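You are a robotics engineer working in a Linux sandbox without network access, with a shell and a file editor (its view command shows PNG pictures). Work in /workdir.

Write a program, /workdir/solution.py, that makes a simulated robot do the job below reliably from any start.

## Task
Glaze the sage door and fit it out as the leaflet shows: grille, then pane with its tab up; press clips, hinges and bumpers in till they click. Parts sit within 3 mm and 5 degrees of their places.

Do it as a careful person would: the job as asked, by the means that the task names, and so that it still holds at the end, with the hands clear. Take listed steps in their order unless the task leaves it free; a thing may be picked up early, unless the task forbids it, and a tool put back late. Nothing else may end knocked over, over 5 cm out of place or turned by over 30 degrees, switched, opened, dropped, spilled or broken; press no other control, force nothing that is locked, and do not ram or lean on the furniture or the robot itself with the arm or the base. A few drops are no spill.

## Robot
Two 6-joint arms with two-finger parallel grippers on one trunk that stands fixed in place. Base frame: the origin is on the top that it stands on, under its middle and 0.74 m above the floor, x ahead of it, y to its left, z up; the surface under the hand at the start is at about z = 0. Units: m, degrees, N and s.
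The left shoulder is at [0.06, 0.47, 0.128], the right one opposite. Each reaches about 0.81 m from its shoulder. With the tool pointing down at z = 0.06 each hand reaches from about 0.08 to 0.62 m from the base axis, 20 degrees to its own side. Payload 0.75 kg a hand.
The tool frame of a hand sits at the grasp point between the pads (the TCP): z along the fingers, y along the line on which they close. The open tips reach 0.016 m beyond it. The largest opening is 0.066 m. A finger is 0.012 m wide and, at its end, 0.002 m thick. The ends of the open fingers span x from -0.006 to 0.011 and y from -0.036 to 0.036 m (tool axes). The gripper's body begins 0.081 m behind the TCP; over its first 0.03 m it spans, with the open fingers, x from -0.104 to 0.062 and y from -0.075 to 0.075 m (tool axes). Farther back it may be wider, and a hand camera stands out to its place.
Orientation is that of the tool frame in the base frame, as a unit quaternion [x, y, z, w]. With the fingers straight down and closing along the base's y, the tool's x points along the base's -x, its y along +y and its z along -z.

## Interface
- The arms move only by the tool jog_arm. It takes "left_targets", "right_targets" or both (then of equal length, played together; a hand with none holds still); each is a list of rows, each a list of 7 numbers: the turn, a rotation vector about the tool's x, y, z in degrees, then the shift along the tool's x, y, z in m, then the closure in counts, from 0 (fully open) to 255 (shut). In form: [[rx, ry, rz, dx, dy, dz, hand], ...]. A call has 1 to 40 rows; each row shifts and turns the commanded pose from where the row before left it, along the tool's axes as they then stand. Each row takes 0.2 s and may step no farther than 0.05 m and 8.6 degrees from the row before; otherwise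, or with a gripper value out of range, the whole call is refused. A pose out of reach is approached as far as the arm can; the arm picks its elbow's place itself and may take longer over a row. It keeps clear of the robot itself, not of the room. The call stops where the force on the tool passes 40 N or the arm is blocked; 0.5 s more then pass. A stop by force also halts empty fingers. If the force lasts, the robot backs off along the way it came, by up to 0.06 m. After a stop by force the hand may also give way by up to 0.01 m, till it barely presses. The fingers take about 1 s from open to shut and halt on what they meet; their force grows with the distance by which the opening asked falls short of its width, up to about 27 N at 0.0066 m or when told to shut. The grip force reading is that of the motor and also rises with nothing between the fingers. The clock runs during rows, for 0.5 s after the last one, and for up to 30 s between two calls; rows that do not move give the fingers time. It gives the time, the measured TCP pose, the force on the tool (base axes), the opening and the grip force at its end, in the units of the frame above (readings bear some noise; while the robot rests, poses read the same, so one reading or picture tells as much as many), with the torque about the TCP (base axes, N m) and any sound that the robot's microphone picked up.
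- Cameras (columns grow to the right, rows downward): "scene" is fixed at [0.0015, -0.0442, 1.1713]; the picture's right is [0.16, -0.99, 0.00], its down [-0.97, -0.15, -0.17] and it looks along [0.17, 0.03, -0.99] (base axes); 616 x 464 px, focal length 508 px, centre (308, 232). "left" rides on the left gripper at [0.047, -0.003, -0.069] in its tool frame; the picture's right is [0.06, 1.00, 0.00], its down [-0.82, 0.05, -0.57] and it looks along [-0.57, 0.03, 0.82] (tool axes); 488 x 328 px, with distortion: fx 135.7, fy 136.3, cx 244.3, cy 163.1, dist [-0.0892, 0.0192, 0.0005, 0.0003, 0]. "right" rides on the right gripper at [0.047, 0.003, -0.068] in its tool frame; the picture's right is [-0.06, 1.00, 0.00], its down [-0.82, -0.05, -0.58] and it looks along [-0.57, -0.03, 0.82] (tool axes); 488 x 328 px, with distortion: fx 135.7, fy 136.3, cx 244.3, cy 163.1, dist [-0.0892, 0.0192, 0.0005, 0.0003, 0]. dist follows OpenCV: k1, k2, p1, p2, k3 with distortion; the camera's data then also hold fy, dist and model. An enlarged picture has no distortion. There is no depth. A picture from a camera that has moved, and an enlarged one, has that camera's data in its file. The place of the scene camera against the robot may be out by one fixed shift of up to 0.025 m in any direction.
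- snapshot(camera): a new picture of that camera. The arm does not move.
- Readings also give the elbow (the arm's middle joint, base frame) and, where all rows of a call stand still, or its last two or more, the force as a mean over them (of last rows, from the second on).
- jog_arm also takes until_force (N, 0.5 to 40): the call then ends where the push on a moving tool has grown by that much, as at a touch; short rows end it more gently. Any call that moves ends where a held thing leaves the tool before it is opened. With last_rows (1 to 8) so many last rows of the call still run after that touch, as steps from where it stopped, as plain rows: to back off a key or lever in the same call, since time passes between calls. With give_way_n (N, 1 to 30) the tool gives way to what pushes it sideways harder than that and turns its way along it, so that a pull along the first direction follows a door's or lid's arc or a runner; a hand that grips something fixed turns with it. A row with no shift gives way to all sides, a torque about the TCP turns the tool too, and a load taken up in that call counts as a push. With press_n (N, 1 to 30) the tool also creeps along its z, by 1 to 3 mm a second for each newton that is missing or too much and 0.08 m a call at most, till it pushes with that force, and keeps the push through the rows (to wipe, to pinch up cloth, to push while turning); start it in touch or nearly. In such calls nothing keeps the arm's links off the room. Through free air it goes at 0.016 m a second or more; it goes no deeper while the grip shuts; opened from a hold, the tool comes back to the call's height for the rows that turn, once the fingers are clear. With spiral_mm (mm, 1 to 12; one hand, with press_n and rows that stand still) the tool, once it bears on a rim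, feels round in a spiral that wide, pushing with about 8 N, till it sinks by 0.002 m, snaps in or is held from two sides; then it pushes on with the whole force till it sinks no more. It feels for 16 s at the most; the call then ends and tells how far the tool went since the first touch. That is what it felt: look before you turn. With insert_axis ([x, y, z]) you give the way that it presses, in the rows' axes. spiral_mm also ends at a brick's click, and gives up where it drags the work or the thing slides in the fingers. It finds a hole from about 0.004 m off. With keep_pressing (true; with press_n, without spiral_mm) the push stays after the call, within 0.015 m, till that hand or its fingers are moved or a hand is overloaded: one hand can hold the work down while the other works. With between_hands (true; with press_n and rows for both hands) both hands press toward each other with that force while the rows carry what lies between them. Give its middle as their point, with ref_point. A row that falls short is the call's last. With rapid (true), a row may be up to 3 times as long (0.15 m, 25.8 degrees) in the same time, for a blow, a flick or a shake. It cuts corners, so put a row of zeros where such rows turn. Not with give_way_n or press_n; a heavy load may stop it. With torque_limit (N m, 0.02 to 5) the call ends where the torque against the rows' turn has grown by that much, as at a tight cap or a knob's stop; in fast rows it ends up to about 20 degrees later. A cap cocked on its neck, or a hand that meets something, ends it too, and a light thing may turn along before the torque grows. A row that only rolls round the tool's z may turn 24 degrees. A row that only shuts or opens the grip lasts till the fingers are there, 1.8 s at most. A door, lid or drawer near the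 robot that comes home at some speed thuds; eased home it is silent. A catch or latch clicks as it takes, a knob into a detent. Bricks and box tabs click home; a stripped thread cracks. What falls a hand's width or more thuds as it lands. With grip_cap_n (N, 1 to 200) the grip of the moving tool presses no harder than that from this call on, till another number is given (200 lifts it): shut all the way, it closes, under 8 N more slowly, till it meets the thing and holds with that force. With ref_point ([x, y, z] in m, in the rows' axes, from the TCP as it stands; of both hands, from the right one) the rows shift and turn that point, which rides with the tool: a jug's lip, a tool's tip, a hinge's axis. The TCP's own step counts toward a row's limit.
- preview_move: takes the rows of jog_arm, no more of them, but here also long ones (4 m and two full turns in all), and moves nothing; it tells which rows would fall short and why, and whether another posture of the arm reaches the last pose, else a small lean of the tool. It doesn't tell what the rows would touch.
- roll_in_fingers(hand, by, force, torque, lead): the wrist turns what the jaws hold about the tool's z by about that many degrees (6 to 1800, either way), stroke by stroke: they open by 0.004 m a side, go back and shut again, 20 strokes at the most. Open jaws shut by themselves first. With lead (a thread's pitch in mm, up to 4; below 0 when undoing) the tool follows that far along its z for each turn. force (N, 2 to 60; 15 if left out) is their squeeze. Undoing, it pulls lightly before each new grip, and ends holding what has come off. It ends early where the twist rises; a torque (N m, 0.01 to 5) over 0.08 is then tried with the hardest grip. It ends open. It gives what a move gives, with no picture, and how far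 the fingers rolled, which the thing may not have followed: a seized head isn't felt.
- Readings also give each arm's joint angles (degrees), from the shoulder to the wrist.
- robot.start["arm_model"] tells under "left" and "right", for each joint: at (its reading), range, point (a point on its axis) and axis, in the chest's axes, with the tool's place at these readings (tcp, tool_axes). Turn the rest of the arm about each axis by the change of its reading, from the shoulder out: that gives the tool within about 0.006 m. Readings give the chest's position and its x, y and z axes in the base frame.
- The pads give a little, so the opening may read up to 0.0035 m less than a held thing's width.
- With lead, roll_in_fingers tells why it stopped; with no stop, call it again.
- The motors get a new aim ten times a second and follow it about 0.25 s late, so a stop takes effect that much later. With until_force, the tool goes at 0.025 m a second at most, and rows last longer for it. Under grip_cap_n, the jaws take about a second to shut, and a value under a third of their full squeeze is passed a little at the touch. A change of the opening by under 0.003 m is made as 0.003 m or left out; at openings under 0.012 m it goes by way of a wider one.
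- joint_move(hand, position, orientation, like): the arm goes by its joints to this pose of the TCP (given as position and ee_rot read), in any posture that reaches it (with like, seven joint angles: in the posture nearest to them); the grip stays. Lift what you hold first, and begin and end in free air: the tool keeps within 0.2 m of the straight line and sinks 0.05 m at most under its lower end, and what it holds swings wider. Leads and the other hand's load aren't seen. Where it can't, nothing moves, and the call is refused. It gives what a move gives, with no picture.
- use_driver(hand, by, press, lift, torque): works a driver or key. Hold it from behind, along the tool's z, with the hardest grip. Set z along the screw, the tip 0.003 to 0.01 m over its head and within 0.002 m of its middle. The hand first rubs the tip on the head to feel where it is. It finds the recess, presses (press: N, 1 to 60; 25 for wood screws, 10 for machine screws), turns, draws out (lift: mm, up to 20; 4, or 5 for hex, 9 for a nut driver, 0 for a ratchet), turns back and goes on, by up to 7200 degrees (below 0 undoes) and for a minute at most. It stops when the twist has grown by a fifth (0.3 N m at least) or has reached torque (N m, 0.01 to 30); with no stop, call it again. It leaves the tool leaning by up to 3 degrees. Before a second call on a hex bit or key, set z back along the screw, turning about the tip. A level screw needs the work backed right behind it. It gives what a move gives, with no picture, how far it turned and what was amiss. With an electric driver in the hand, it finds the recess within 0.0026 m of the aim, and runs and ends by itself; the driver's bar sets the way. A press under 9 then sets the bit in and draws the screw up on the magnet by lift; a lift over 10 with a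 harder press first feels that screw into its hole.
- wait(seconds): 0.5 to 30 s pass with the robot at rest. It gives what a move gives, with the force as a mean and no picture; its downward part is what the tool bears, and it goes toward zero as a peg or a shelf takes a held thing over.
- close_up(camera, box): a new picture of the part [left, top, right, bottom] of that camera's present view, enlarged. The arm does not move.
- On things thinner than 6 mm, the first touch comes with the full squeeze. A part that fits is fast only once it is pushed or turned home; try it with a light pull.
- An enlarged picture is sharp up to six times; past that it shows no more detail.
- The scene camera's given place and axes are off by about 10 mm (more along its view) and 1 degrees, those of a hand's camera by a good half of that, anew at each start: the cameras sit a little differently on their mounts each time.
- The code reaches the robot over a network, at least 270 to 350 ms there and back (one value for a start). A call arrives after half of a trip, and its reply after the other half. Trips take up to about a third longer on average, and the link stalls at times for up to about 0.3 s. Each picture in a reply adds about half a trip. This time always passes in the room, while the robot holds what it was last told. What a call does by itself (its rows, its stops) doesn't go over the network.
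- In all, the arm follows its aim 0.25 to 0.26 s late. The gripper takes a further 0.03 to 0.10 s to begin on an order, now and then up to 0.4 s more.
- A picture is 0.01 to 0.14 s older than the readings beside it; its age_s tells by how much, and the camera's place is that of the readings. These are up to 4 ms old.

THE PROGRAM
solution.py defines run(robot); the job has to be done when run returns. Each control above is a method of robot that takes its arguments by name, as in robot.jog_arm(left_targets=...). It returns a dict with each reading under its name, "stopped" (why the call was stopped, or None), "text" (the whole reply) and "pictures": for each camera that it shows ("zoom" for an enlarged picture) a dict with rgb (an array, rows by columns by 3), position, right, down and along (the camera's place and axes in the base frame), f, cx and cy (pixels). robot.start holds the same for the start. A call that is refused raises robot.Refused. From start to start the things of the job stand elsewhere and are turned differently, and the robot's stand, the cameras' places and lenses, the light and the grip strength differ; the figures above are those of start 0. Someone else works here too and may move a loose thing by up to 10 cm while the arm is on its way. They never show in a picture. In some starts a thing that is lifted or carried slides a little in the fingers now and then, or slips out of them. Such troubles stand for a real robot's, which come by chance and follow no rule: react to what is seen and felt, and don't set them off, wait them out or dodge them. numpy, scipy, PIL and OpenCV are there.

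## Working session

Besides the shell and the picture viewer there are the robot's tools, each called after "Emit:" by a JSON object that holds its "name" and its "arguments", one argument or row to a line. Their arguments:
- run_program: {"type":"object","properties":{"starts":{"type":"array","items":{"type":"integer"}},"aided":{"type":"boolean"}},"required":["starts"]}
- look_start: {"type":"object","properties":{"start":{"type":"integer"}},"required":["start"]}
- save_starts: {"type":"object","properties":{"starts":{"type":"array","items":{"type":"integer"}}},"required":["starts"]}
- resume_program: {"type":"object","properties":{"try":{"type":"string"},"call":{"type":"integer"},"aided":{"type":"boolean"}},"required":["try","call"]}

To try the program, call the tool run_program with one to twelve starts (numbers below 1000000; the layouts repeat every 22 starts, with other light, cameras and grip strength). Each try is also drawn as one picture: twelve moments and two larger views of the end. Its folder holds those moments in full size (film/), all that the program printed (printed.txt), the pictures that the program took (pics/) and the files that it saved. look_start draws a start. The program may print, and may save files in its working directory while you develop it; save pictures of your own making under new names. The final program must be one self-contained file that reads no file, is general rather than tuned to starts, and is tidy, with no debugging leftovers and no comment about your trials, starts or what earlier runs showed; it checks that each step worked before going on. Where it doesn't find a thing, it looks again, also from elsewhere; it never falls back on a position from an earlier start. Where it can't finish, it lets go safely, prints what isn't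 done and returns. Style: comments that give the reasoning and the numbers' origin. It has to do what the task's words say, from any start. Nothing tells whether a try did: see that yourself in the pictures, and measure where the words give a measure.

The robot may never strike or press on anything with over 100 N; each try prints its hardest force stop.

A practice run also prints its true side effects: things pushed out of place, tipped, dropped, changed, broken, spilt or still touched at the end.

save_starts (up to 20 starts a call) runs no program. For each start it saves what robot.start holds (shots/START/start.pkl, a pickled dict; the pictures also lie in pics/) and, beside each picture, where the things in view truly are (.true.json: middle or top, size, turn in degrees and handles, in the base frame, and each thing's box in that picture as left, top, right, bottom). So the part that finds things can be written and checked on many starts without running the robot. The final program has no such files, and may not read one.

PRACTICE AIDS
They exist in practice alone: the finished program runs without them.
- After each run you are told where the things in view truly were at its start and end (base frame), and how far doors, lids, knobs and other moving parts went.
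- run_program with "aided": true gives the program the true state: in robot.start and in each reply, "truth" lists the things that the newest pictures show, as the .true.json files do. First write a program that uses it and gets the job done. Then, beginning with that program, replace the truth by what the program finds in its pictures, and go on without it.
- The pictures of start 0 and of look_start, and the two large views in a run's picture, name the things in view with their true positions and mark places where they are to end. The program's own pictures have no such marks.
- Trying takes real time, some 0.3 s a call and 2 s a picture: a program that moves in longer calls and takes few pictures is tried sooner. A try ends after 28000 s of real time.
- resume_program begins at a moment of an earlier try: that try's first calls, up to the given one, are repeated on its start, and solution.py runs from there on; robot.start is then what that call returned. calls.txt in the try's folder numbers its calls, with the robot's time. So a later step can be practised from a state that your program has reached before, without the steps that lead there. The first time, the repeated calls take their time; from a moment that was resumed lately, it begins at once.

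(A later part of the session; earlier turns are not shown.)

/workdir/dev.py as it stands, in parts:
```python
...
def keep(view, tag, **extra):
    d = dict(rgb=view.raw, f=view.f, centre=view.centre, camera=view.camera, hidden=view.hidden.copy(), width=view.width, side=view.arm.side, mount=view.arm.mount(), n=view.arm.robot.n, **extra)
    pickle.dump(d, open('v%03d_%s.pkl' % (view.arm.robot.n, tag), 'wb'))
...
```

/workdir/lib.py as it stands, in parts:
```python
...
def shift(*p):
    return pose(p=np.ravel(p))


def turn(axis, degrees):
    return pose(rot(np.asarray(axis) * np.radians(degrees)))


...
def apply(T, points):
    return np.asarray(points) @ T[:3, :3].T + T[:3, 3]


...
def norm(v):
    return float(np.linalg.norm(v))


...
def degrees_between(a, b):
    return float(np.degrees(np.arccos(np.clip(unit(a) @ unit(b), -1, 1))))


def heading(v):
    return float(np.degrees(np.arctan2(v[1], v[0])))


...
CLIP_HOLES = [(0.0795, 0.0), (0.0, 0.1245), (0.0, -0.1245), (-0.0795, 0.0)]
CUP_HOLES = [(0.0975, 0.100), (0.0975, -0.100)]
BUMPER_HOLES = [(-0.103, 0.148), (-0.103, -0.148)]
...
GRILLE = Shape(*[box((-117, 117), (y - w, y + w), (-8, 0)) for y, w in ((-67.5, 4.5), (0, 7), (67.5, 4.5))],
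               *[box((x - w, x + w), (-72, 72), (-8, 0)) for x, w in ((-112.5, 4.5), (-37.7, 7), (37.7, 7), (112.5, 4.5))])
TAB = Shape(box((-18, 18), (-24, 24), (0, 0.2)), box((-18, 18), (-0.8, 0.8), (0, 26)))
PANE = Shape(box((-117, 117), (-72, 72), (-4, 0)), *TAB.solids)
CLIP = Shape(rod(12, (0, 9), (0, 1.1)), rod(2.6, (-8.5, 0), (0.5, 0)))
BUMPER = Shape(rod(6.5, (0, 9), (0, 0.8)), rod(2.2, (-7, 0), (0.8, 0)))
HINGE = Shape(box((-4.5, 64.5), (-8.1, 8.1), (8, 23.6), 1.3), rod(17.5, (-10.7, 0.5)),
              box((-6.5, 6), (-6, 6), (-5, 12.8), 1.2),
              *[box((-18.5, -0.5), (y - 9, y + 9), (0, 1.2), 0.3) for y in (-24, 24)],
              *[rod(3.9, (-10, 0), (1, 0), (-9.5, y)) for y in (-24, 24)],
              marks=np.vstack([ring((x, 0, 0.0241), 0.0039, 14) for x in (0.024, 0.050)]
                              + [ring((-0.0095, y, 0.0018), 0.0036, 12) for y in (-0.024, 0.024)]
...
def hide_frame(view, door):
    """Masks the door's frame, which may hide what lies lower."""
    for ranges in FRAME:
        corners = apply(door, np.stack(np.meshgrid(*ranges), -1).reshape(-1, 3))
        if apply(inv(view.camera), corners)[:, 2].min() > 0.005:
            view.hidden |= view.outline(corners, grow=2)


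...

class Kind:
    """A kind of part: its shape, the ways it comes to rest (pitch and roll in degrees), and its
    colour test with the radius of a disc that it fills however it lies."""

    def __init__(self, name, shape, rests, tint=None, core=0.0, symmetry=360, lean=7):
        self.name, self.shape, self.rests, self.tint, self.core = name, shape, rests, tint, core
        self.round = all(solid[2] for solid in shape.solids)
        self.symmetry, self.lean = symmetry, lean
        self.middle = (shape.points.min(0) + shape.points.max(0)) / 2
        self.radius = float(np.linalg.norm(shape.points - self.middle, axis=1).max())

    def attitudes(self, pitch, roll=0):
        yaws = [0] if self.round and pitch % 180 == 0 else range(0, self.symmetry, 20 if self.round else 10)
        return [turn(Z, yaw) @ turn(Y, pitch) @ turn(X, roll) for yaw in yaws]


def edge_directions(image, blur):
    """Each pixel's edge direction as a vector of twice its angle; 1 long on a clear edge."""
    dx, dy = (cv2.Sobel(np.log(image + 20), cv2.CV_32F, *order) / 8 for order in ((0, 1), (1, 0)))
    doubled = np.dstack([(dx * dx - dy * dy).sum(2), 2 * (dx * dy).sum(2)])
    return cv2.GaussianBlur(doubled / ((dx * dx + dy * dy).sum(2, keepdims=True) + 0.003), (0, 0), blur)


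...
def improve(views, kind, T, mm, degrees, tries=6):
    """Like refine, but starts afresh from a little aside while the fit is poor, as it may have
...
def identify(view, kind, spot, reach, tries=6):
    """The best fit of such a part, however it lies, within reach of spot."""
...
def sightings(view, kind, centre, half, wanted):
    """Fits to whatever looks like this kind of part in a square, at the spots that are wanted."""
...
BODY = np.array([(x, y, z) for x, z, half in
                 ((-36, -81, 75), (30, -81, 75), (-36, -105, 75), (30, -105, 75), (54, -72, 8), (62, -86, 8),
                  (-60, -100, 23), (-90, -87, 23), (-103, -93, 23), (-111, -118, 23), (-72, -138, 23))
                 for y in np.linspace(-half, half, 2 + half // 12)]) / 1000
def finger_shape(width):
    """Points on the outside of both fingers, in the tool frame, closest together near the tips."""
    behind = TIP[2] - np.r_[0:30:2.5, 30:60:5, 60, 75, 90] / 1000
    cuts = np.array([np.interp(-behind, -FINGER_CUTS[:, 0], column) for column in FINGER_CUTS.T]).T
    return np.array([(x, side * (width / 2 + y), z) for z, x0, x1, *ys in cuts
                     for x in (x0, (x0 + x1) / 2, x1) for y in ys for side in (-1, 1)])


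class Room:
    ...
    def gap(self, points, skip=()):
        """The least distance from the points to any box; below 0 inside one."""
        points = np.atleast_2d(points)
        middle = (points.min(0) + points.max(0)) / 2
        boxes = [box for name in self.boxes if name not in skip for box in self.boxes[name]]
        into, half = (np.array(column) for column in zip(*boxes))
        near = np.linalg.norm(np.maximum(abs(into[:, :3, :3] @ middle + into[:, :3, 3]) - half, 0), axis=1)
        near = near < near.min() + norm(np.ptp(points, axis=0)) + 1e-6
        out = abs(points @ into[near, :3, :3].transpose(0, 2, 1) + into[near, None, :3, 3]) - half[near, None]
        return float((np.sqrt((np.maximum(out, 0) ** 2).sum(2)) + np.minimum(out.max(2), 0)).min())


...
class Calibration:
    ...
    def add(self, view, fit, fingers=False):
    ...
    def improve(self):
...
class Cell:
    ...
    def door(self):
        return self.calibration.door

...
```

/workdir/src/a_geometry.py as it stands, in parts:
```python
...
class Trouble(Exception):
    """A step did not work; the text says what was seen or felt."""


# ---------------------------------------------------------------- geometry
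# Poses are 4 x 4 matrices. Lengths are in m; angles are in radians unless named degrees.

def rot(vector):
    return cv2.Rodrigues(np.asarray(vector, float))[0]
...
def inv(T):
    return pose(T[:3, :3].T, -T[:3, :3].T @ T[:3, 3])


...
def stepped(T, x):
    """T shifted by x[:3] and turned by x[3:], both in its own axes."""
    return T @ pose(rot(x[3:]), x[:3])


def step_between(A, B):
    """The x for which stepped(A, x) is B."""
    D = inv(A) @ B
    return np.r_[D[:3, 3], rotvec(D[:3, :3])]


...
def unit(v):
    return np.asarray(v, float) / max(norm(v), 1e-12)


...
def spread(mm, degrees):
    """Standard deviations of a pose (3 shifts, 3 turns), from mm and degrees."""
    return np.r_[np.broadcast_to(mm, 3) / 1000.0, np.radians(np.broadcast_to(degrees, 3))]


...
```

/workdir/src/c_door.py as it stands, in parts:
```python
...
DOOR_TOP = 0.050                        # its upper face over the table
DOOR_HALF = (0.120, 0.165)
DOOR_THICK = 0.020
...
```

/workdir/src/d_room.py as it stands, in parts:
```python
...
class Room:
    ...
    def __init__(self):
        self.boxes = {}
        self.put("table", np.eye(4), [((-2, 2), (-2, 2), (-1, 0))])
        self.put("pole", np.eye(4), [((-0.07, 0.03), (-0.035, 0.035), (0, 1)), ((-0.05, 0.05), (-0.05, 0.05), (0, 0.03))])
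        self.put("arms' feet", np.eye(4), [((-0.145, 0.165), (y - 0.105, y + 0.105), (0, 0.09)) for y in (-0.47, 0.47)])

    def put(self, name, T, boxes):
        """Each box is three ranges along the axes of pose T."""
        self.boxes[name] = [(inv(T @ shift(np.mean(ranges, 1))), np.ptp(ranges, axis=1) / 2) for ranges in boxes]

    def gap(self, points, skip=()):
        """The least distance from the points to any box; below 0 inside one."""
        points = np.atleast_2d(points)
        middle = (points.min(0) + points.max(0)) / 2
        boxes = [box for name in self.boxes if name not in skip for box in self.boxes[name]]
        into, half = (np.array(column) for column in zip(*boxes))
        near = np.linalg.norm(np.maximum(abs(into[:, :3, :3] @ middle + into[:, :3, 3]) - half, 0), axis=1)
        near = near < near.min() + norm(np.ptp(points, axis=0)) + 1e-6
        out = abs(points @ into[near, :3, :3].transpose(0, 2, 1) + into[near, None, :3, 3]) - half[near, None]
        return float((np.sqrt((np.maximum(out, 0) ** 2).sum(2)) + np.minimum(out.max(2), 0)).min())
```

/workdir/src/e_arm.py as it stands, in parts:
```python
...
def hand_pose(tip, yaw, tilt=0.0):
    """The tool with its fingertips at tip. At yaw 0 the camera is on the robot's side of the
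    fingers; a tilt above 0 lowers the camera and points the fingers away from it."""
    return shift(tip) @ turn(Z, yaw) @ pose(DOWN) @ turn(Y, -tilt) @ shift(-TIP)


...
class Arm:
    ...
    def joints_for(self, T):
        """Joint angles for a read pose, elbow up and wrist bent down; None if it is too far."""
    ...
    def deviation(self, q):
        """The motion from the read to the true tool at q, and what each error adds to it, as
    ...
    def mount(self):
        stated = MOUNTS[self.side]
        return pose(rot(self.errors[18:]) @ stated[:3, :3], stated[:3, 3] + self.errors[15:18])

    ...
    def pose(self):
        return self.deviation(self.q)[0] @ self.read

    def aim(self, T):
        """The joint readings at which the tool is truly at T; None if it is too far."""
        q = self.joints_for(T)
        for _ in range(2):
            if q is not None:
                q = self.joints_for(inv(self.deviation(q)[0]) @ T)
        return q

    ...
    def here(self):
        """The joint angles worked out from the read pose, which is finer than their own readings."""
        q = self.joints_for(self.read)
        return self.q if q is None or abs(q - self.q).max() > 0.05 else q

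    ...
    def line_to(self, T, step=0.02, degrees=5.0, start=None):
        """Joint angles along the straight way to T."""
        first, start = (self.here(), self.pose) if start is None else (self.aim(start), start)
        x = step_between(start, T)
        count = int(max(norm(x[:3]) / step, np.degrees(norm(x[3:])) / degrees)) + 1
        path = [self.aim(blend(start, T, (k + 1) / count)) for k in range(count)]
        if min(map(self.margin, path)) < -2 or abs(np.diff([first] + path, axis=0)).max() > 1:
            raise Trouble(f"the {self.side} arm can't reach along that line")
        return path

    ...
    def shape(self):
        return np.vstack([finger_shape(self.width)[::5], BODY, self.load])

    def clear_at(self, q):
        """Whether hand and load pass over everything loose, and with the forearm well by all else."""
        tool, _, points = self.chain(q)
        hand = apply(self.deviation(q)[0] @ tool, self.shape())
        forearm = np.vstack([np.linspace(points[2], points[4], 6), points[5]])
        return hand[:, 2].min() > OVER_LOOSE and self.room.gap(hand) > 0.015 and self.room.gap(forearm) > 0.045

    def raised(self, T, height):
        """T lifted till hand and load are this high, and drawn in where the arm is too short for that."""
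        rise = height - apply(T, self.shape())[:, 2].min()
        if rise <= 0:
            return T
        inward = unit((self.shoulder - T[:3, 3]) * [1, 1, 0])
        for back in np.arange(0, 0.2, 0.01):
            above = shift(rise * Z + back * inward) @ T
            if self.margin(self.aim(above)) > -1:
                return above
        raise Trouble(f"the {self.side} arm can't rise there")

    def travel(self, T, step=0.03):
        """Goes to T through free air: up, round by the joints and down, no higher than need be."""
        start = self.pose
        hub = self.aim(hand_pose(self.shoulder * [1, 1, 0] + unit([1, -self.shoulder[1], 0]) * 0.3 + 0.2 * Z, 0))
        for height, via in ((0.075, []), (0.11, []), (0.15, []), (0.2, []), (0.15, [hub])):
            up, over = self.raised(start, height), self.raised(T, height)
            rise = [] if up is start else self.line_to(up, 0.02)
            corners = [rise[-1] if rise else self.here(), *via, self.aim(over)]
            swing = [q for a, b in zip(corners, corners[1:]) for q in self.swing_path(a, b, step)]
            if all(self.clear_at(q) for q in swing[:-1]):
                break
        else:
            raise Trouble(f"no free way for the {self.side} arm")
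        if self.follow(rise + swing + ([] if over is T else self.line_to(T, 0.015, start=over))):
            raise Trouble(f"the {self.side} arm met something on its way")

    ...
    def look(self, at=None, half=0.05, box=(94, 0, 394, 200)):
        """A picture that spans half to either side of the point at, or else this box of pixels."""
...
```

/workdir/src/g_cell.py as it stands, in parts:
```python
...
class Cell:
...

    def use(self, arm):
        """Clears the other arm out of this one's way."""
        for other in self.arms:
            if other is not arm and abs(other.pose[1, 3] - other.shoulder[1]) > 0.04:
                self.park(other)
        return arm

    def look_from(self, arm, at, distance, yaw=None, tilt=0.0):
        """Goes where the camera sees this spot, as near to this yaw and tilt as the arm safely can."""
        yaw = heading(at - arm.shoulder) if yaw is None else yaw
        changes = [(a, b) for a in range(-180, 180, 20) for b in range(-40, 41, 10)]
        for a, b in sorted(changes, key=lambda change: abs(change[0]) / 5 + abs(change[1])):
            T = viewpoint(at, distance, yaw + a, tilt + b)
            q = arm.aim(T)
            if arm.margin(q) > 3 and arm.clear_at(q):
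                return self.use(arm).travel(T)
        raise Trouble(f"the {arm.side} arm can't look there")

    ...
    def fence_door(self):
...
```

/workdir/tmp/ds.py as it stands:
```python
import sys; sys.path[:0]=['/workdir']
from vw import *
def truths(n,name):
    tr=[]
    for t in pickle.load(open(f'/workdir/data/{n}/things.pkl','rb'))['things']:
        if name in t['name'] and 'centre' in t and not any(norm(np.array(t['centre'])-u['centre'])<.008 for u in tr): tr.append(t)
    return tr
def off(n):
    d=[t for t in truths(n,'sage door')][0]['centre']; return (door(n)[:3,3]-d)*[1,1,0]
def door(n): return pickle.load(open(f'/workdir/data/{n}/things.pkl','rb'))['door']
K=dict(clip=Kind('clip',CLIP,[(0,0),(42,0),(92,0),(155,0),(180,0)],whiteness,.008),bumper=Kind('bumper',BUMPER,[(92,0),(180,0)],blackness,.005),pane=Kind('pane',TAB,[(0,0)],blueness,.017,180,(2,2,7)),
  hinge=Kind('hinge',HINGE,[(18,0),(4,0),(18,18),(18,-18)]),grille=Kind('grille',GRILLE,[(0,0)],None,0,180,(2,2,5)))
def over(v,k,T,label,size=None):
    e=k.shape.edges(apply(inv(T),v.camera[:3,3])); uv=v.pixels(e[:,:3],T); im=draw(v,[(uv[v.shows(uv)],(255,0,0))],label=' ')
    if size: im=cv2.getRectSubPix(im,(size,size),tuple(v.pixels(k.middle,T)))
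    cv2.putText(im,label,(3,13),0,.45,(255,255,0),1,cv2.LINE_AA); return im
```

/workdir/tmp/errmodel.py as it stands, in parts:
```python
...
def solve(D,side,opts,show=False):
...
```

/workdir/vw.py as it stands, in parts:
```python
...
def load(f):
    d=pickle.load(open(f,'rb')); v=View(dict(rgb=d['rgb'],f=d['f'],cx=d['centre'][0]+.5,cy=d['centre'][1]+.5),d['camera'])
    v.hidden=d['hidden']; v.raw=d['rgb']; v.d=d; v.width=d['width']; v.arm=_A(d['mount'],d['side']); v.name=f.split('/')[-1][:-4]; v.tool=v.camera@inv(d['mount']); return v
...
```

```bash
cd /workdir
cat > build.py <<'E'
import sys,glob
parts=sorted(glob.glob('src/*.py'))
s=''.join(open(p).read() for p in parts)
clean=''.join(l for l in s.splitlines(True) if not l.rstrip().endswith('#dev'))
open('lib.py','w').write(clean)
if len(sys.argv)>1:
    for extra in sys.argv[1:]: s+='\n\n'+open(extra).read()
else: s=clean
open('solution.py','w').write(s)
compile(s,'solution.py','exec')
E
python3 - <<'E'
import re
p='src/cb_find.py'; s=open(p).read()
a=s.index('class Kind:'); b=s.index('def edge_directions')
s=s[:a]+s[b:]
open(p,'w').write(s)
E
cat > src/h_parts.py <<'E'


# ---------------------------------------------------------------- the parts and how to hold them

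class Grip:
    """A way to hold a part. The fingers close along its y on this width and lean about that
    axis; their tips reach past a point. They open to leave some play on either side."""

    def __init__(self, point, lean, past, width, play, yaw=0, cost=0.0):
        self.pose = hand_pose(point, yaw, lean) @ shift(0, 0, past)
        self.width, self.opening, self.cost = width, width + 2 * play, cost
        self.fingers = finger_shape(self.opening)


def round_grips(head, stem):
    """Grips on a head 9 mm high, in every lean, with the fingertips (10 mm wide) kept off
    its far face; and, for a head that is hemmed in, on the stem."""
    grips = []
    for lean in range(-175, 181, 5):
        along, across = np.cos(np.radians(lean)), abs(np.sin(np.radians(lean)))
        back = max(0, 0.0025 * abs(along) + 0.005 * across - 0.0037)
        grips.append(Grip((0, 0, 0.0045 + np.sign(along) * back), lean, 0.0025, head, 0.006))
        if abs(lean) >= 90 and lean % 15 == 0:
            fingers = apply(hand_pose((0, 0, 0), 0, lean) @ shift(0, 0, 0.002), finger_shape(0))
            back = fingers[abs(fingers[:, 0]) < head / 2 + 0.001, 2].max() + 0.001
            grips.append(Grip((0, 0, -back), lean, 0.002, stem, 0.005, cost=4))
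    return grips


class Kind:
    """A kind of part.

    shape: what is fitted in pictures; body: what takes up room. rests: the pitch and roll at
    which it comes to lie; relays: the pitches at which it may be put down on its way. symmetry:
    the turn about z after which it looks the same. tint: its colour test, and core the radius
    of a disc that this fills however it lies. level: the usual height of its middle. entry: how
    far it goes into its seat. good: the merit of a fit that proves it is there."""

    def __init__(self, name, shape, grips, rests, relays, level, entry, good,
                 symmetry=360, tint=None, core=0.0, lean=7, body=None):
        self.name, self.shape, self.body, self.grips = name, shape, body or shape, grips
        self.rests, self.relays, self.level, self.entry, self.good = rests, relays, level, entry, good
        self.symmetry, self.tint, self.core, self.lean = symmetry, tint, core, lean
        self.round = all(solid[2] for solid in shape.solids)
        self.middle = (shape.points.min(0) + shape.points.max(0)) / 2
        self.radius = float(np.linalg.norm(shape.points - self.middle, axis=1).max())
        self.boxes = [np.c_[centre - half, centre + half] for centre, half, *_ in self.body.solids]

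    def attitudes(self, pitch, roll=0):
        yaws = [0] if self.round and pitch % 180 == 0 else range(0, self.symmetry, 20 if self.round else 10)
        return [turn(Z, yaw) @ turn(Y, pitch) @ turn(X, roll) for yaw in yaws]

    def lowest(self, T):
        return float(apply(T, self.body.points)[:, 2].min())


# The grille is held by its middle bar, the pane by its tab, a hinge by its arm right over the cup.
grille = Kind("grille", GRILLE, [Grip((0, 0, -0.004), lean, 0.004, 0.014, 0.010) for lean in range(-35, 36, 5)],
              rests=[(0, 0)], relays=[], level=0.025, entry=0.013, good=0.6, symmetry=180, lean=(2, 2, 5))
pane = Kind("pane", TAB, [Grip((0, 0, 0.013), lean, 0.005, 0.0016, 0.010) for lean in range(-35, 36, 5)],
            rests=[(0, 0)], relays=[], level=0.038, entry=0.005, good=0.6, symmetry=180, lean=(2, 2, 7),
            tint=blueness, core=0.017, body=PANE)
clip = Kind("clip", CLIP, round_grips(0.024, 0.0052), rests=[(0, 0), (42, 0), (92, 0), (155, 0), (180, 0)],
            relays=[0, 90], level=0.013, entry=0.0085, good=0.55, symmetry=15, tint=whiteness, core=0.008)
bumper = Kind("bumper", BUMPER, round_grips(0.013, 0.0044), rests=[(92, 0), (180, 0), (0, 0)],
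              relays=[90], level=0.013, entry=0.007, good=0.45, symmetry=15, tint=blackness, core=0.005)
hinge = Kind("hinge", HINGE, [Grip((0.003, 0, 0.014), lean, 0.004, 0.0162, 0.008, yaw, yaw / 180)
                              for lean in range(-50, 51, 5) for yaw in (0, 180)],
             rests=[(18, 0), (4, 0), (18, 18), (18, -18)], relays=[21], level=0.018, entry=0.0107, good=0.5)
GLAZING, FITTINGS = [grille, pane], [clip, hinge, bumper]


class Part:
    """A part, where it was last seen."""

    def __init__(self, kind, T):
        self.kind, self.T = kind, T
        self.seat = None
        self.failed = []                # tool poses in which the fingers did not get it

    @property
    def middle(self):
        return apply(self.T, self.kind.middle)


class Seat:
    """A part's place in the door's frame."""

    def __init__(self, kind, x=0.0, y=0.0, z=0.0, yaw=0):
        self.kind, self.T = kind, shift(x, y, z) @ turn(Z, yaw)
        self.part = None


def seats():
    """In the leaflet's order. The hinges' arms point away from the window."""
    return ([Seat(grille, z=-0.005, yaw=90), Seat(pane, z=-0.001, yaw=90)]
            + [Seat(kind, *hole) for kind, holes in zip(FITTINGS, (CLIP_HOLES, CUP_HOLES, BUMPER_HOLES)) for hole in holes])
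E
sed -i 's/yaws = \[0\] if self.round and pitch % 180 == 0 else range(0, self.symmetry, 20 if self.round else 10)/yaws = range(0, self.symmetry, 10) if not self.round else range(0, 360, 20) if pitch % 180 else [0]/' src/h_parts.py
cat > src/j_plan.py <<'E'


# ---------------------------------------------------------------- planning
# A part that lies the wrong way up, or out of reach of the arm that serves its seat, is put down
# on the door on its way and taken afresh. Costs rise by about 1 for each thing that makes a hold
# somewhat less sure.

RELAY_COST = 4.0
OVER_CLUTTER = 0.036                    # the pegs and blocks of the fittings' board are 28 mm high
STILE_SPOTS = [(-0.097, y, 0.0) for y in (-0.095, 0.075)]
PANE_SPOTS = [(x, y, -0.001) for x in (-0.035, 0.035) for y in (-0.076, 0.076)]


class Hold:
    """An arm with a grip on a part at pose T."""

    def __init__(self, cost, arm, grip, T):
        self.cost, self.arm, self.grip, self.T = cost, arm, grip, T


def levelled(T):
    """The pose of a round part, spun so that its y is level; and set straight if it stands on an end."""
    axis = T[:3, 2]
    if abs(axis[2]) > np.cos(np.radians(6)):
        return shift(T[:3, 3]) @ turn(Y, 0 if axis[2] > 0 else 180)
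    return shift(T[:3, 3]) @ turn(Z, heading(axis)) @ turn(Y, degrees_between(axis, Z))


def leg(here, there):
    """The cost of the best pair of holds with the same arm and grip, and that pair."""
    pairs = [(here[key].cost + there[key].cost, here[key], there[key]) for key in here if key in there]
    return min(pairs, key=lambda pair: pair[0], default=(np.inf, None, None))


class Planner:
    """Chooses how to take a part on its next leg."""

    def __init__(self, cell, part):
        self.cell, self.part, self.kind = cell, part, part.kind

    def room_cost(self, hand, grip, floor):
        """What the nearness of other things adds to a hold's cost."""
        body, fingers = apply(hand, BODY), apply(hand, grip.fingers)
        low = fingers[:, 2].min()
        if body[:, 2].min() < OVER_CLUTTER or (self.kind.round and low < floor + 0.0002):
            return np.inf
        fingers[:, 2] = np.maximum(fingers[:, 2], low + 0.003)      # what it lies on is not in the way
        body, fingers = (1000 * self.cell.room.gap(points, [self.part]) for points in (body, fingers))
        return np.inf if body < 5 or fingers < 0.5 else max(0, 14 - body) / 5 + max(0, 3 - fingers)

    def reach_cost(self, arm, hand):
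        """What the nearness of a joint's limit adds, there, on the approach and overhead."""
        margin = 99
        for T in (hand, hand @ shift(0, 0, -0.05), shift(0, 0, 0.04) @ hand):
            margin = min(margin, arm.margin(arm.aim(T, 0)))
            if margin < 3:
                return np.inf
        return max(0, 15 - margin) / 5

    def holds(self, T, failed=(), only=None):
        """The best hold on the part at pose T for each arm and grip, or for these only."""
        T = levelled(T) if self.kind.round else T
        floor, found = self.kind.lowest(T), {}
        spun = np.array([T @ turn(Z, spin) for spin in range(0, 360, self.kind.symmetry)])
        for grip in self.kind.grips:
            arms = [arm for arm in self.cell.arms if only is None or (arm, grip) in only]
            hands = spun @ grip.pose
            tilts = np.degrees(np.arccos(np.clip(-hands[:, 2, 2], -1, 1)))
            rolls = np.degrees(np.arcsin(np.clip(abs(hands[:, 2, 1]), 0, 1)))
            for k in np.flatnonzero((tilts < 72) & (rolls < 32)):
                cost = grip.cost + (tilts[k] / 40) ** 2 + (rolls[k] / 12) ** 2
                cost += sum(6 * likeness_of_holds(hands[k], other) for other in failed)
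                room = None
                for arm in arms:
                    best = found[arm, grip].cost if (arm, grip) in found else np.inf
                    total = cost + self.reach_cost(arm, hands[k]) if cost < best else np.inf
                    if total < best:
                        room = self.room_cost(hands[k], grip, floor) if room is None else room
                        if total + room < best:
                            found[arm, grip] = Hold(total + room, arm, grip, spun[k])
        return found

    def relays(self, spots):
        """Poses in which the part can lie at these spots of the door. On the narrow stile it lies
        crosswise, so that it can only roll along it."""
        poses = []
        for spot in spots:
            for pitch in self.kind.relays:
                for yaw in [0] if pitch == 0 else (0, 180) if spot in STILE_SPOTS else range(0, 360, 45):
                    T = turn(Z, yaw) @ turn(Y, pitch) @ shift(-self.kind.middle)
                    poses.append(self.cell.door @ shift(spot) @ shift(0, 0, -self.kind.lowest(T)) @ T)
        others = [name for name in self.cell.room.boxes if name not in self.cell.parts or name is self.part or name.kind in GLAZING]
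        return [T for T in poses if self.cell.room.gap(apply(T, self.kind.body.points), others) > 0.012]

    def aside(self):
        """The holds that take the part onto the stile."""
        start = self.holds(self.part.T, self.part.failed)
        legs = [leg(start, self.holds(T, only=start)) for T in self.relays(STILE_SPOTS)]
        return min(legs, key=lambda item: item[0], default=leg({}, {}))

    def toward(self, T):
        """The first leg of the best way to the seat at T, and whether it ends there."""
        start, goal = self.holds(self.part.T, self.part.failed), self.holds(T)
        best = (*leg(start, goal), True)
        if best[0] > RELAY_COST + 1:
            relays = [self.holds(R) for R in self.relays(PANE_SPOTS + STILE_SPOTS * self.kind.round)]
            direct = [leg(relay, goal)[0] for relay in relays]
            for relay, rest in zip(relays, direct):
                rest = min(rest, *[leg(relay, other)[0] + RELAY_COST + more for other, more in zip(relays, direct)])
                cost, *pair = leg(start, relay)
                best = min(best, (cost + RELAY_COST + rest, *pair, False), key=lambda item: item[0])
        return best


def likeness_of_holds(A, B):
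    """1 for two tool poses whose fingers come down in the same places, falling to 0."""
    return np.exp(-(np.degrees(np.arccos(min(1, abs(A[:3, 1] @ B[:3, 1])))) / 35) ** 2 - (degrees_between(A[:3, 2], B[:3, 2]) / 50) ** 2)
E
python3 - <<'E'
p='/workdir/src/e_arm.py'; s=open(p).read()
s=s.replace('''    def aim(self, T):
        """The joint readings at which the tool is truly at T; None if it is too far."""
        q = self.joints_for(T)
        for _ in range(2):''','''    def aim(self, T, rounds=2):
        """The joint readings at which the tool is truly at T; None if it is too far."""
        q = self.joints_for(T)
        for _ in range(rounds):''')
open(p,'w').write(s)
p='/workdir/src/d_room.py'; s=open(p).read()
print(s.count('zip(*boxes)'))
E
python3 - <<'E'
import pickle,numpy as np,sys
sys.path.insert(0,'/workdir')
for n in range(22,44,3):
    S=pickle.load(open(f'/workdir/data/{n}/state.pkl','rb'))
    for a in S['arms']: print(n,a['side'],np.degrees(a['errors'][:6]).round(1))
E
```

```text
1
22 left [ 0.4 -0.1  0.  -0.7 -0.4 -0.1]
22 right [ 0.7 -0.1  0.3 -3.  -0.  -3.2]
25 left [ 0.  -0.  -0.1 -1.1  0.5 -2.6]
25 right [ 0.  -0.2 -0.3  0.6 -0.7 -3. ]
28 left [ 0.7  0.8 -0.7 -1.3 -0.9 -0.7]
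28 right [ 1.1  0.1 -0.3 -4.4 -0.4  4.4]
31 left [-0.1  0.1 -0.1 -0.1  1.5 -1.3]
31 right [ 0.2  0.  -0.1  0.2 -0.2  3. ]
34 left [ 0.  -0.1 -0.2 -1.1  2.  -0. ]
34 right [-0.8 -0.2  0.2  3.4  0.9  1.4]
37 left [-0.8  0.1 -0.   3.9  0.1  2.2]
37 right [-0.   0.2 -0.6 -1.1  1.3  1.7]
40 left [-0.  -0.  -0.1 -1.2 -1.7  2.7]
40 right [-0.3  0.7 -0.4  2.6 -2.6  2.7]
43 left [-1.1 -0.2  0.4  3.9  0.1  0.2]
43 right [-0.6 -0.2 -0.4  1.7  1.3 -1.8]
```

```bash
cd /workdir && python3 - <<'E'
p='/workdir/src/e_arm.py'; s=open(p).read()
s=s.replace('def aim(self, T, rounds=2):','def aim(self, T):').replace('for _ in range(rounds):','for _ in range(2):')
open(p,'w').write(s)
p='/workdir/src/j_plan.py'; s=open(p).read()
s=s.replace('''        margin = 99
        for T in (hand, hand @ shift(0, 0, -0.05), shift(0, 0, 0.04) @ hand):
            margin = min(margin, arm.margin(arm.aim(T, 0)))
            if margin < 3:
                return np.inf
        return max(0, 15 - margin) / 5
''','''        q = arm.joints_for(hand)
        if arm.margin(q) < 0:
            return np.inf
        to_read = inv(arm.deviation(q)[0])
        margin = min(arm.margin(arm.joints_for(to_read @ T))
                     for T in (hand, hand @ shift(0, 0, -0.04), shift(0, 0, 0.03) @ hand))
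        return np.inf if margin < 2 else max(0, 12 - margin) / 5
''')
open(p,'w').write(s)
p='/workdir/src/g_cell.py'; s=open(p).read()
s=s.replace('''            if arm.margin(q) > 3 and arm.clear_at(q):
                return self.use(arm).travel(T)
''','''            sight = at + np.outer(np.arange(0.014, 0.07, 0.004), unit((T @ arm.mount())[:3, 3] - at))
            if arm.margin(q) > 3 and arm.clear_at(q) and self.room.gap(sight, only=["door"]) > 0.003:
                return self.use(arm).travel(T)
''')
open(p,'w').write(s)
p='/workdir/src/d_room.py'; s=open(p).read()
s=s.replace('''    def gap(self, points, skip=()):
        """The least distance from the points to any box; below 0 inside one."""''','''    def gap(self, points, skip=(), only=None):
        """The least distance from the points to any box; below 0 inside one."""''')
s=s.replace('''        boxes = [box for name in self.boxes if name not in skip for box in self.boxes[name]]
''','''        names = self.boxes if only is None else only
        boxes = [box for name in names if name not in skip for box in self.boxes.get(name, [])]
        if not boxes:
            return np.inf
''')
open(p,'w').write(s)
p='/workdir/src/j_plan.py'; s=open(p).read()
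s=s.replace('''        others = [name for name in self.cell.room.boxes if name not in self.cell.parts or name is self.part or name.kind in GLAZING]
        return [T for T in poses if self.cell.room.gap(apply(T, self.kind.body.points), others) > 0.012]
''','''        others = [part for part in self.cell.parts if part is not self.part and part.kind in FITTINGS]
        return [T for T in poses if self.cell.room.gap(apply(T, self.kind.body.points), only=others) > 0.012]
''')
open(p,'w').write(s)
E
cat > src/i_stock.py <<'E'


# ---------------------------------------------------------------- taking stock

# Spots to look at from high up. Each look takes in a square of 0.25 m; together, all the arms reach.
STATIONS = [np.array([x, y, 0.01]) for x in (0.10, 0.28, 0.46) for y in np.arange(-0.6, 0.7, 0.18)]


def fused(a, b):
    """The pose that best suits two fits from different postures, which agree to about 1 mm."""
    weights = [np.linalg.inv(4 * np.linalg.inv(fit.information + np.diag(1 / spread(20, 30) ** 2))
                             + np.diag(spread(0.7, 1) ** 2)) for fit in (a, b)]
    return stepped(a.T, np.linalg.solve(sum(weights), weights[1] @ step_between(a.T, b.T)))


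class Stock(Cell):
    """The cell with what is known of the parts in it."""

    def __init__(self, robot):
        super().__init__(robot)
        self.seats, self.parts = seats(), []

    def record(self, part, T):
        part.T = T
        if part not in self.parts:
            self.parts.append(part)
        self.room.put(part, T, part.kind.boxes)

    def forget(self, part):
        if part in self.parts:
            self.parts.remove(part)
            del self.room.boxes[part]

    def missing(self, kind):
        return sum(seat.kind is kind for seat in self.seats) - sum(part.kind is kind for part in self.parts)

    def over_door(self, spot, half=DOOR_HALF):
        return bool((abs(apply(inv(self.door), spot)[:2]) < half).all())

    def arm_for(self, spot):
        """The nearer arm, with some preference for one that is out already."""
        return min(self.arms, key=lambda arm: norm(spot - arm.shoulder) - 0.06 * (not self.parked(arm)))

    def view_of(self, arm, kind, T, half=None):
        """A close picture of a part at about pose T, with the door masked where it may hide it."""
        middle = apply(T, kind.middle)
        view = arm.look(middle, half or max(0.025, 1.1 * kind.radius))
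        if kind in FITTINGS and middle[2] < DOOR_TOP - DOOR_THICK:
            hide_frame(view, self.door)
        return view

    def examine(self, part):
        """Looks closely from two sides, and records the part if it is there, or else forgets it."""
        kind, T = part.kind, part.T
        arm = self.arm_for(part.middle)
        views, fits = [], []
        for distance, swing, tilt in ((0.09, 0, 0), (0.06, 80, 15)):
            at = apply(T, kind.middle)
            self.look_from(arm, at, distance + 0.4 * kind.radius, heading(at - arm.shoulder) + swing, tilt)
            views.append(self.view_of(arm, kind, T, max(0.035, 1.2 * kind.radius)))
            fits.append(identify(views[-1], kind, at, 0.015 if len(views) == 1 else 0.008))
            say('  examine', kind.name, arm.robot.n, fits[-1].merit, P6(fits[-1].T)); keep(views[-1], kind.name + '_ex', T=fits[-1].T)   #dev
            if fits[-1].merit < 0.6 * kind.good and len(views) == 1:
                return self.forget(part)
            T = fits[-1].T
        # Each look's answer is put to the other look.
        pairs = [(fit, improve([view], kind, fit.T, 3, 5, 2)) for fit, view in zip(fits, views[::-1])]
        a, b = max(pairs, key=lambda pair: pair[0].merit + pair[1].merit)
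        T = fused(a, b)
        say('  examined', kind.name, [(round(p.merit, 2), round(q.merit, 2)) for p, q in pairs], P6(T))   #dev
        if (a.merit + b.merit) / 2 < kind.good or not self.plausible(kind, apply(T, kind.middle), part):
            return self.forget(part)
        self.record(part, T)
        return True

    def plausible(self, kind, spot, but=None):
        """Whether a part that isn't yet known could be at this spot."""
        rivals = [part for part in self.parts if part is not but and (part.kind in FITTINGS) == (kind in FITTINGS)]
        return (self.room.gap(spot, only=["pole", "arms' feet", "leaflet"]) > 0.002
                and self.room.gap(spot, only=rivals) > 0.003)

    def scan(self, at, kinds, swing=0, tilt=-5, distance=0.27):
        """Fits to all that looks like these kinds round a spot, on the table or on the door."""
        arm = self.arm_for(at)
        try:
            self.look_from(arm, at, distance, heading(at - arm.shoulder) + swing, tilt)
        except OutOfReach:
            return []
        views, found = [arm.look(at, 0.125 + 0.03 * (kinds[0] in GLAZING))], []
        keep(views[0], 'scan', at=at)   #dev
        for kind in kinds:
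            for raised in (False, True)[:1 + self.over_door(at, np.add(DOOR_HALF, 0.12))]:
                def wanted(spot):
                    return self.plausible(kind, spot) and (self.over_door(spot) if raised else self.room.gap(spot, only=["door"]) > 0.002)
                centre = np.r_[at[:2], kind.level + raised * (0.03 if kind in GLAZING else 0.044)]
                found += [(kind, fit) for fit in sightings(views[0], kind, centre, 0.14, wanted)]
        say('scan', arm.robot.n, at, [(k.name, round(f.merit, 2), *(f.T[:3, 3] * 1e3).round().astype(int).tolist()) for k, f in found if f.merit > .3])   #dev
        return found

    def follow_up(self, leads, least):
        """Examines the leads that have this share of a good merit, hinges first as they have
        bits that look like the smaller parts. Returns the others."""
        for kind, fit in sorted(leads, key=lambda lead: -lead[1].merit - 0.2 * (lead[0] is hinge)):
            if fit.merit >= least * kind.good and self.missing(kind) and self.plausible(kind, apply(fit.T, kind.middle)):
                self.examine(Part(kind, fit.T))
        return [(kind, fit) for kind, fit in leads if fit.merit < least * kind.good]

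    def find(self, kinds, near):
        """Searches outward from a spot till all parts of these kinds are known."""
        stations = sorted([near] + [at for at in STATIONS if self.room.gap(at, only=["arms' feet"]) > -0.03],
                          key=lambda at: norm(at - near))
        walls = [(apply(self.door, (x, y, -0.03)), heading((x, y, 0))) for x in (-0.05, 0.05) for y in (-0.08, 0.08)]
        for reach, swing in ((0.48, 0), (0.48, 110), (2, -70), (2, 180)):
            leads = []
            looks = [(at, swing) for at in stations if norm(at - near) < reach]
            looks += [(at, yaw - heading(at - self.arm_for(at).shoulder), 15, 0.12) for at, yaw in walls if not self.seats[0].part]
            for at, *how in looks:
                wanted = [kind for kind in kinds if self.missing(kind)]
                if not wanted:
                    return
                leads += self.follow_up(self.scan(at, wanted, *how), 1.0)
            self.follow_up(leads, 0.65)
        for kind in kinds:
            if self.missing(kind):
                raise Trouble(f"a {kind.name} is nowhere to be seen")
E
python3 - <<'E'
p='/workdir/src/g_cell.py'; s=open(p).read()
s=s.replace('''    def use(self, arm):
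        """Clears the other arm out of this one's way."""
        for other in self.arms:
            if other is not arm and abs(other.pose[1, 3] - other.shoulder[1]) > 0.04:
''','''    def parked(self, arm):
        return abs(arm.pose[1, 3] - arm.shoulder[1]) < 0.04 and arm.pose[2, 3] > 0.2

    def use(self, arm):
        """Clears the other arm out of this one's way."""
        for other in self.arms:
            if other is not arm and not self.parked(other):
''')
s=s.replace('''raise Trouble(f"the {arm.side} arm can't look there")''','''raise OutOfReach(f"the {arm.side} arm can't look there")''')
open(p,'w').write(s)
p='/workdir/src/a_geometry.py'; s=open(p).read()
s=s.replace('''felt."""

''','''felt."""


class OutOfReach(Trouble):
    """A move was not begun, as the arm has no safe way to make it."""

''',1)
open(p,'w').write(s)
p='/workdir/src/e_arm.py'; s=open(p).read()
for t in ("can't reach along","can't rise","no free way"):
    i=s.index(t); j=s.rindex('raise Trouble',0,i); s=s[:j]+'raise OutOfReach'+s[j+len('raise Trouble'):]
open(p,'w').write(s)
E
cat > tmp/t_plan.py <<'E'
import sys,time; sys.path[:0]=['/workdir/tmp']
from ds import *
class Rb: pass
def cell_for(n):
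    S=pickle.load(open(f'/workdir/data/{n}/state.pkl','rb')); r=Rb(); r.start=S['start']; c=Stock(r)
    for a,d in zip(c.arms,S['arms']): vars(a).update(d)
    c.calibration.door=S['door']; c.fence_door(); return c
def parts_for(n,c):
    for kind in GLAZING+FITTINGS:
        for f in sorted(glob.glob(f'/workdir/data/{n}/v*_{kind.name}*a.pkl')):
            v=load(f); at=np.array(v.d['truth']['centre'])+off(n)
            if kind in FITTINGS and at[2]<.03: hide_frame(v,c.door)
            fit=identify(v,kind,at,.012); c.record(Part(kind,fit.T),fit.T)
def desc(h):
    if h is None: return None
    H=h.T@h.grip.pose; t=degrees_between(H[:3,2],-Z)*(1 if H[2,0]<0 else -1)
    return f"{h.arm.side[0]} t{t:.0f} c{h.cost:.1f}"+(' stem' if h.grip.cost==4 else '')
if __name__=='__main__':
  for n in map(int,sys.argv[1:]):
    c=cell_for(n)
    try: P=pickle.load(open(f'/workdir/data/{n}/parts.pkl','rb')); [c.record(Part(globals()[k],T),T) for k,T in P]
    except FileNotFoundError:
        parts_for(n,c); pickle.dump([(p.kind.name,p.T) for p in c.parts],open(f'/workdir/data/{n}/parts.pkl','wb'))
    t0=time.time(); out=f'L{n-22}: '
    for p in c.parts:
        if p.kind in FITTINGS and c.over_door(p.middle):
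            cost,a,b=Planner(c,p).aside(); out+=f'[aside {desc(a)}>{desc(b)}] '
            if b: c.record(p,b.T)
    for seat in c.seats:
        free=[p for p in c.parts if p.kind is seat.kind and not p.seat]
        if not free: out+='(none) '; continue
        rank=sum(s.T[1,3]<seat.T[1,3] for s in c.seats if s.kind is seat.kind and not s.part)
        p=sorted(free,key=lambda p:p.middle[1])[min(rank,len(free)-1)]; out+=p.kind.name[0]+'['
        for k in range(4):
            cost,a,b,last=Planner(c,p).toward(c.door@seat.T); out+=f'{desc(a)}>{desc(b)}'+('' if last else '; ')
            if b is None: out+='!!!!'; break
            c.record(p,b.T)
            if last: break
        out+='] '; p.seat=seat; seat.part=p
    print(out,'%.0fs'%(time.time()-t0),flush=True)
E
python3 build.py && (python3 tmp/t_plan.py 22 25 26 28 30 > tmp/o1.txt 2>&1 & python3 tmp/t_plan.py 32 38 39 41 43 > tmp/o2.txt 2>&1; wait; cat tmp/o1.txt tmp/o2.txt)
```

```text
Traceback (most recent call last):
  File "/workdir/tmp/t_plan.py", line 2, in <module>
    from ds import *
  File "/workdir/tmp/ds.py", line 11, in <module>
    K=dict(clip=Kind('clip',CLIP,[(0,0),(42,0),(92,0),(155,0),(180,0)],whiteness,.008),bumper=Kind('bumper',BUMPER,[(92,0),(180,0)],blackness,.005),pane=Kind('pane',TAB,[(0,0)],blueness,.017,180,(2,2,7)),
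                ~~~~^^^^^^^^^^^^^^^^^^^^^^^^^^^^^^^^^^^^^^^^^^^^^^^^^^^^^^^^^^^^^^^^^^
TypeError: Kind.__init__() missing 3 required positional arguments: 'level', 'entry', and 'good'
Traceback (most recent call last):
  File "/workdir/tmp/t_plan.py", line 2, in <module>
    from ds import *
  File "/workdir/tmp/ds.py", line 11, in <module>
    K=dict(clip=Kind('clip',CLIP,[(0,0),(42,0),(92,0),(155,0),(180,0)],whiteness,.008),bumper=Kind('bumper',BUMPER,[(92,0),(180,0)],blackness,.005),pane=Kind('pane',TAB,[(0,0)],blueness,.017,180,(2,2,7)),
                ~~~~^^^^^^^^^^^^^^^^^^^^^^^^^^^^^^^^^^^^^^^^^^^^^^^^^^^^^^^^^^^^^^^^^^
TypeError: Kind.__init__() missing 3 required positional arguments: 'level', 'entry', and 'good'
```

```bash
cd /workdir && python3 - <<'E'
s=open('tmp/ds.py').read(); a=s.index('K=dict('); b=s.index('def over(')
open('tmp/ds.py','w').write(s[:a]+"K={k.name:k for k in GLAZING+FITTINGS}\n"+s[b:])
E
export OMP_NUM_THREADS=1 OPENBLAS_NUM_THREADS=1; (python3 tmp/t_plan.py 22 25 26 28 30 > tmp/o1.txt 2>&1 & python3 tmp/t_plan.py 32 38 39 41 43 > tmp/o2.txt 2>&1; wait; cat tmp/o1.txt tmp/o2.txt)
```

```text
L0: g[l t-0 c0.0>l t-0 c0.0] p[l t-1 c0.0>l t-0 c0.0] c[r t-30 c0.7>r t-30 c0.6] c[r t-20 c0.2>r t-20 c0.2] c[r t-10 c0.1>r t-10 c0.1] c[r t-5 c0.0>r t-5 c0.0] h[r t-26 c0.4>r t-26 c0.4; l t-11 c0.1>l t10 c0.1] h[r t-10 c0.1>r t10 c0.1] b[None>None!!!!] b[r t2 c0.0>r t-0 c0.0; r t45 c1.3>r t-45 c1.3]  26s
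L3: g[l t-0 c0.0>l t-0 c0.0] p[l t-0 c0.0>l t-0 c0.0] c[r t-25 c0.4>r t-25 c0.4] c[r t40 c1.0>r t-50 c1.6; l t45 c1.3>l t-45 c1.3] c[r t-30 c0.6>r t-30 c0.6] c[r t-15 c0.1>r t-15 c0.3] h[r t11 c0.1>r t9 c0.3; l t-11 c0.1>l t10 c0.1] h[r t-5 c0.0>r t15 c0.1] b[r t-14 c0.1>r t-15 c0.1; l t45 c1.3>l t-45 c1.3] b[r t-2 c0.0>r t-0 c0.0; r t45 c1.3>r t-45 c1.3]  39s
L4: g[l t-0 c0.0>l t-0 c0.0] p[l t1 c0.0>l t-0 c0.0] c[r t30 c0.6>r t30 c0.9] c[l t45 c3.2>l t45 c1.3] c[r t-25 c0.4>r t-25 c0.4] c[r t-35 c0.9>r t-35 c1.1] h[None>None!!!!] h[r t6 c1.8>r t25 c0.8] b[l t-18 c3.6>l t-20 c0.2; l t45 c1.3>l t-45 c1.3] b[r t-33 c1.1>r t-35 c0.8; l t-40 c1.0>l t50 c1.6]  25s
L6: [aside None>None] g[l t1 c0.0>l t-0 c0.0] p[l t-1 c0.0>l t-0 c0.0] c[r t-5 c0.0>r t-5 c0.0] c[r t-20 c0.2>r t-20 c0.3] c[r t-25 c0.6>r t-25 c0.4] c[r t-30 c0.8>r t-30 c0.6] h[r t-27 c1.8>r t-31 c0.6; l t-11 c0.1>l t10 c0.1] h[r t7 c1.0>r t-5 c1.0] b[None>None!!!!] b[None>None!!!!]  27s
L8: g[l t-15 c0.1>l t-15 c0.1] p[l t-20 c0.3>l t-20 c0.2] c[r t-0 c0.0>r t-0 c0.0] c[r t-25 c0.4>r t-25 c0.4] c[r t-15 c0.1>r t-15 c0.1] c[r t-15 c0.1>r t-15 c0.1] h[None>None!!!!] h[r t-10 c0.1>r t10 c0.1] b[r t-18 c0.2>r t-20 c0.3; l t45 c1.3>l t-45 c1.3] b[r t-3 c0.0>r t-5 c0.0; r t45 c1.3>r t-45 c1.3]  25s
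L10: g[l t-20 c0.2>l t-20 c0.2] p[l t-19 c0.2>l t-20 c0.2] c[r t-0 c0.0>r t-0 c0.0] c[r t-20 c0.2>r t-20 c0.2] c[r t-0 c0.0>r t-0 c0.0] c[r t-0 c0.0>r t-0 c0.0] h[r t-21 c2.6>r t-31 c0.6; r t-6 c0.0>r t15 c0.1] h[r t2 c0.0>r t20 c0.2] b[r t-20 c0.2>r t-20 c0.3] b[r t-32 c0.9>r t60 c2.2]  5s
L16: [aside l t2 c0.0>l t-0 c0.0] g[l t-0 c0.0>l t-0 c0.0] p[l t0 c0.0>l t-0 c0.0] c[r t40 c1.0>r t-50 c1.6; l t45 c1.3>l t-45 c1.3] c[l t-25 c1.0>l t-25 c0.4] c[r t-0 c0.0>r t-0 c0.0] c[l t-25 c1.3>l t-25 c0.4] h[r t13 c1.2>r t4 c0.1; l t-11 c0.1>l t10 c0.1] h[r t-3 c0.0>r t15 c0.1] b[l t45 c1.3>l t-45 c1.3] b[r t42 c1.1>r t-50 c1.6]  19s
L17: g[l t-0 c0.0>l t-0 c0.0] p[l t1 c0.0>l t-0 c0.0] c[r t-25 c0.4>r t-25 c0.4] c[l t-20 c0.6>l t-20 c0.2] c[r t-20 c0.5>r t-20 c0.2] c[r t-15 c0.1>r t-15 c0.1] h[r t8 c0.0>r t4 c0.0; l t-11 c0.1>l t10 c0.1] h[r t11 c1.0>r t-16 c0.2; r t-11 c0.1>r t10 c0.1] b[r t-15 c7.0 stem>r t-0 c4.0 stem; l t45 c1.3>l t-45 c1.3] b[r t23 c1.2>r t25 c0.4; l t-40 c1.0>l t50 c1.6]  27s
L19: [aside r t-28 c6.5 stem>r t-30 c4.6 stem] g[l t-0 c0.0>l t-0 c0.0] p[l t-1 c0.0>l t-0 c0.0] c[r t-20 c0.3>r t-20 c0.2] c[r t-35 c0.8>r t-35 c0.8] c[r t-0 c0.0>r t-0 c0.0] c[r t16 c0.2>r t-25 c0.5] h[r t5 c0.1>r t-6 c0.0; l t-11 c0.1>l t10 c0.1] h[r t9 c0.3>r t30 c0.6] b[None>None!!!!] b[r t-20 c0.3>r t-20 c0.2; l t-45 c1.3>l t45 c1.3]  26s
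L21: g[l t-0 c0.0>l t-0 c0.0] p[l t-1 c0.0>l t-0 c0.0] c[r t-25 c0.4>r t-25 c0.4] c[r t40 c1.0>r t-50 c1.6; l t45 c1.3>l t-45 c1.3] c[r t-25 c0.4>r t-25 c0.4] c[r t-20 c0.4>r t-20 c0.3] h[r t-5 c0.0>r t-6 c0.0; l t-11 c0.1>l t10 c0.1] h[r t-5 c0.8>r t15 c0.1] b[r t40 c1.0>r t-50 c1.6; l t45 c1.3>l t-45 c1.3] b[r t42 c1.1>r t-50 c1.6]  29s
```

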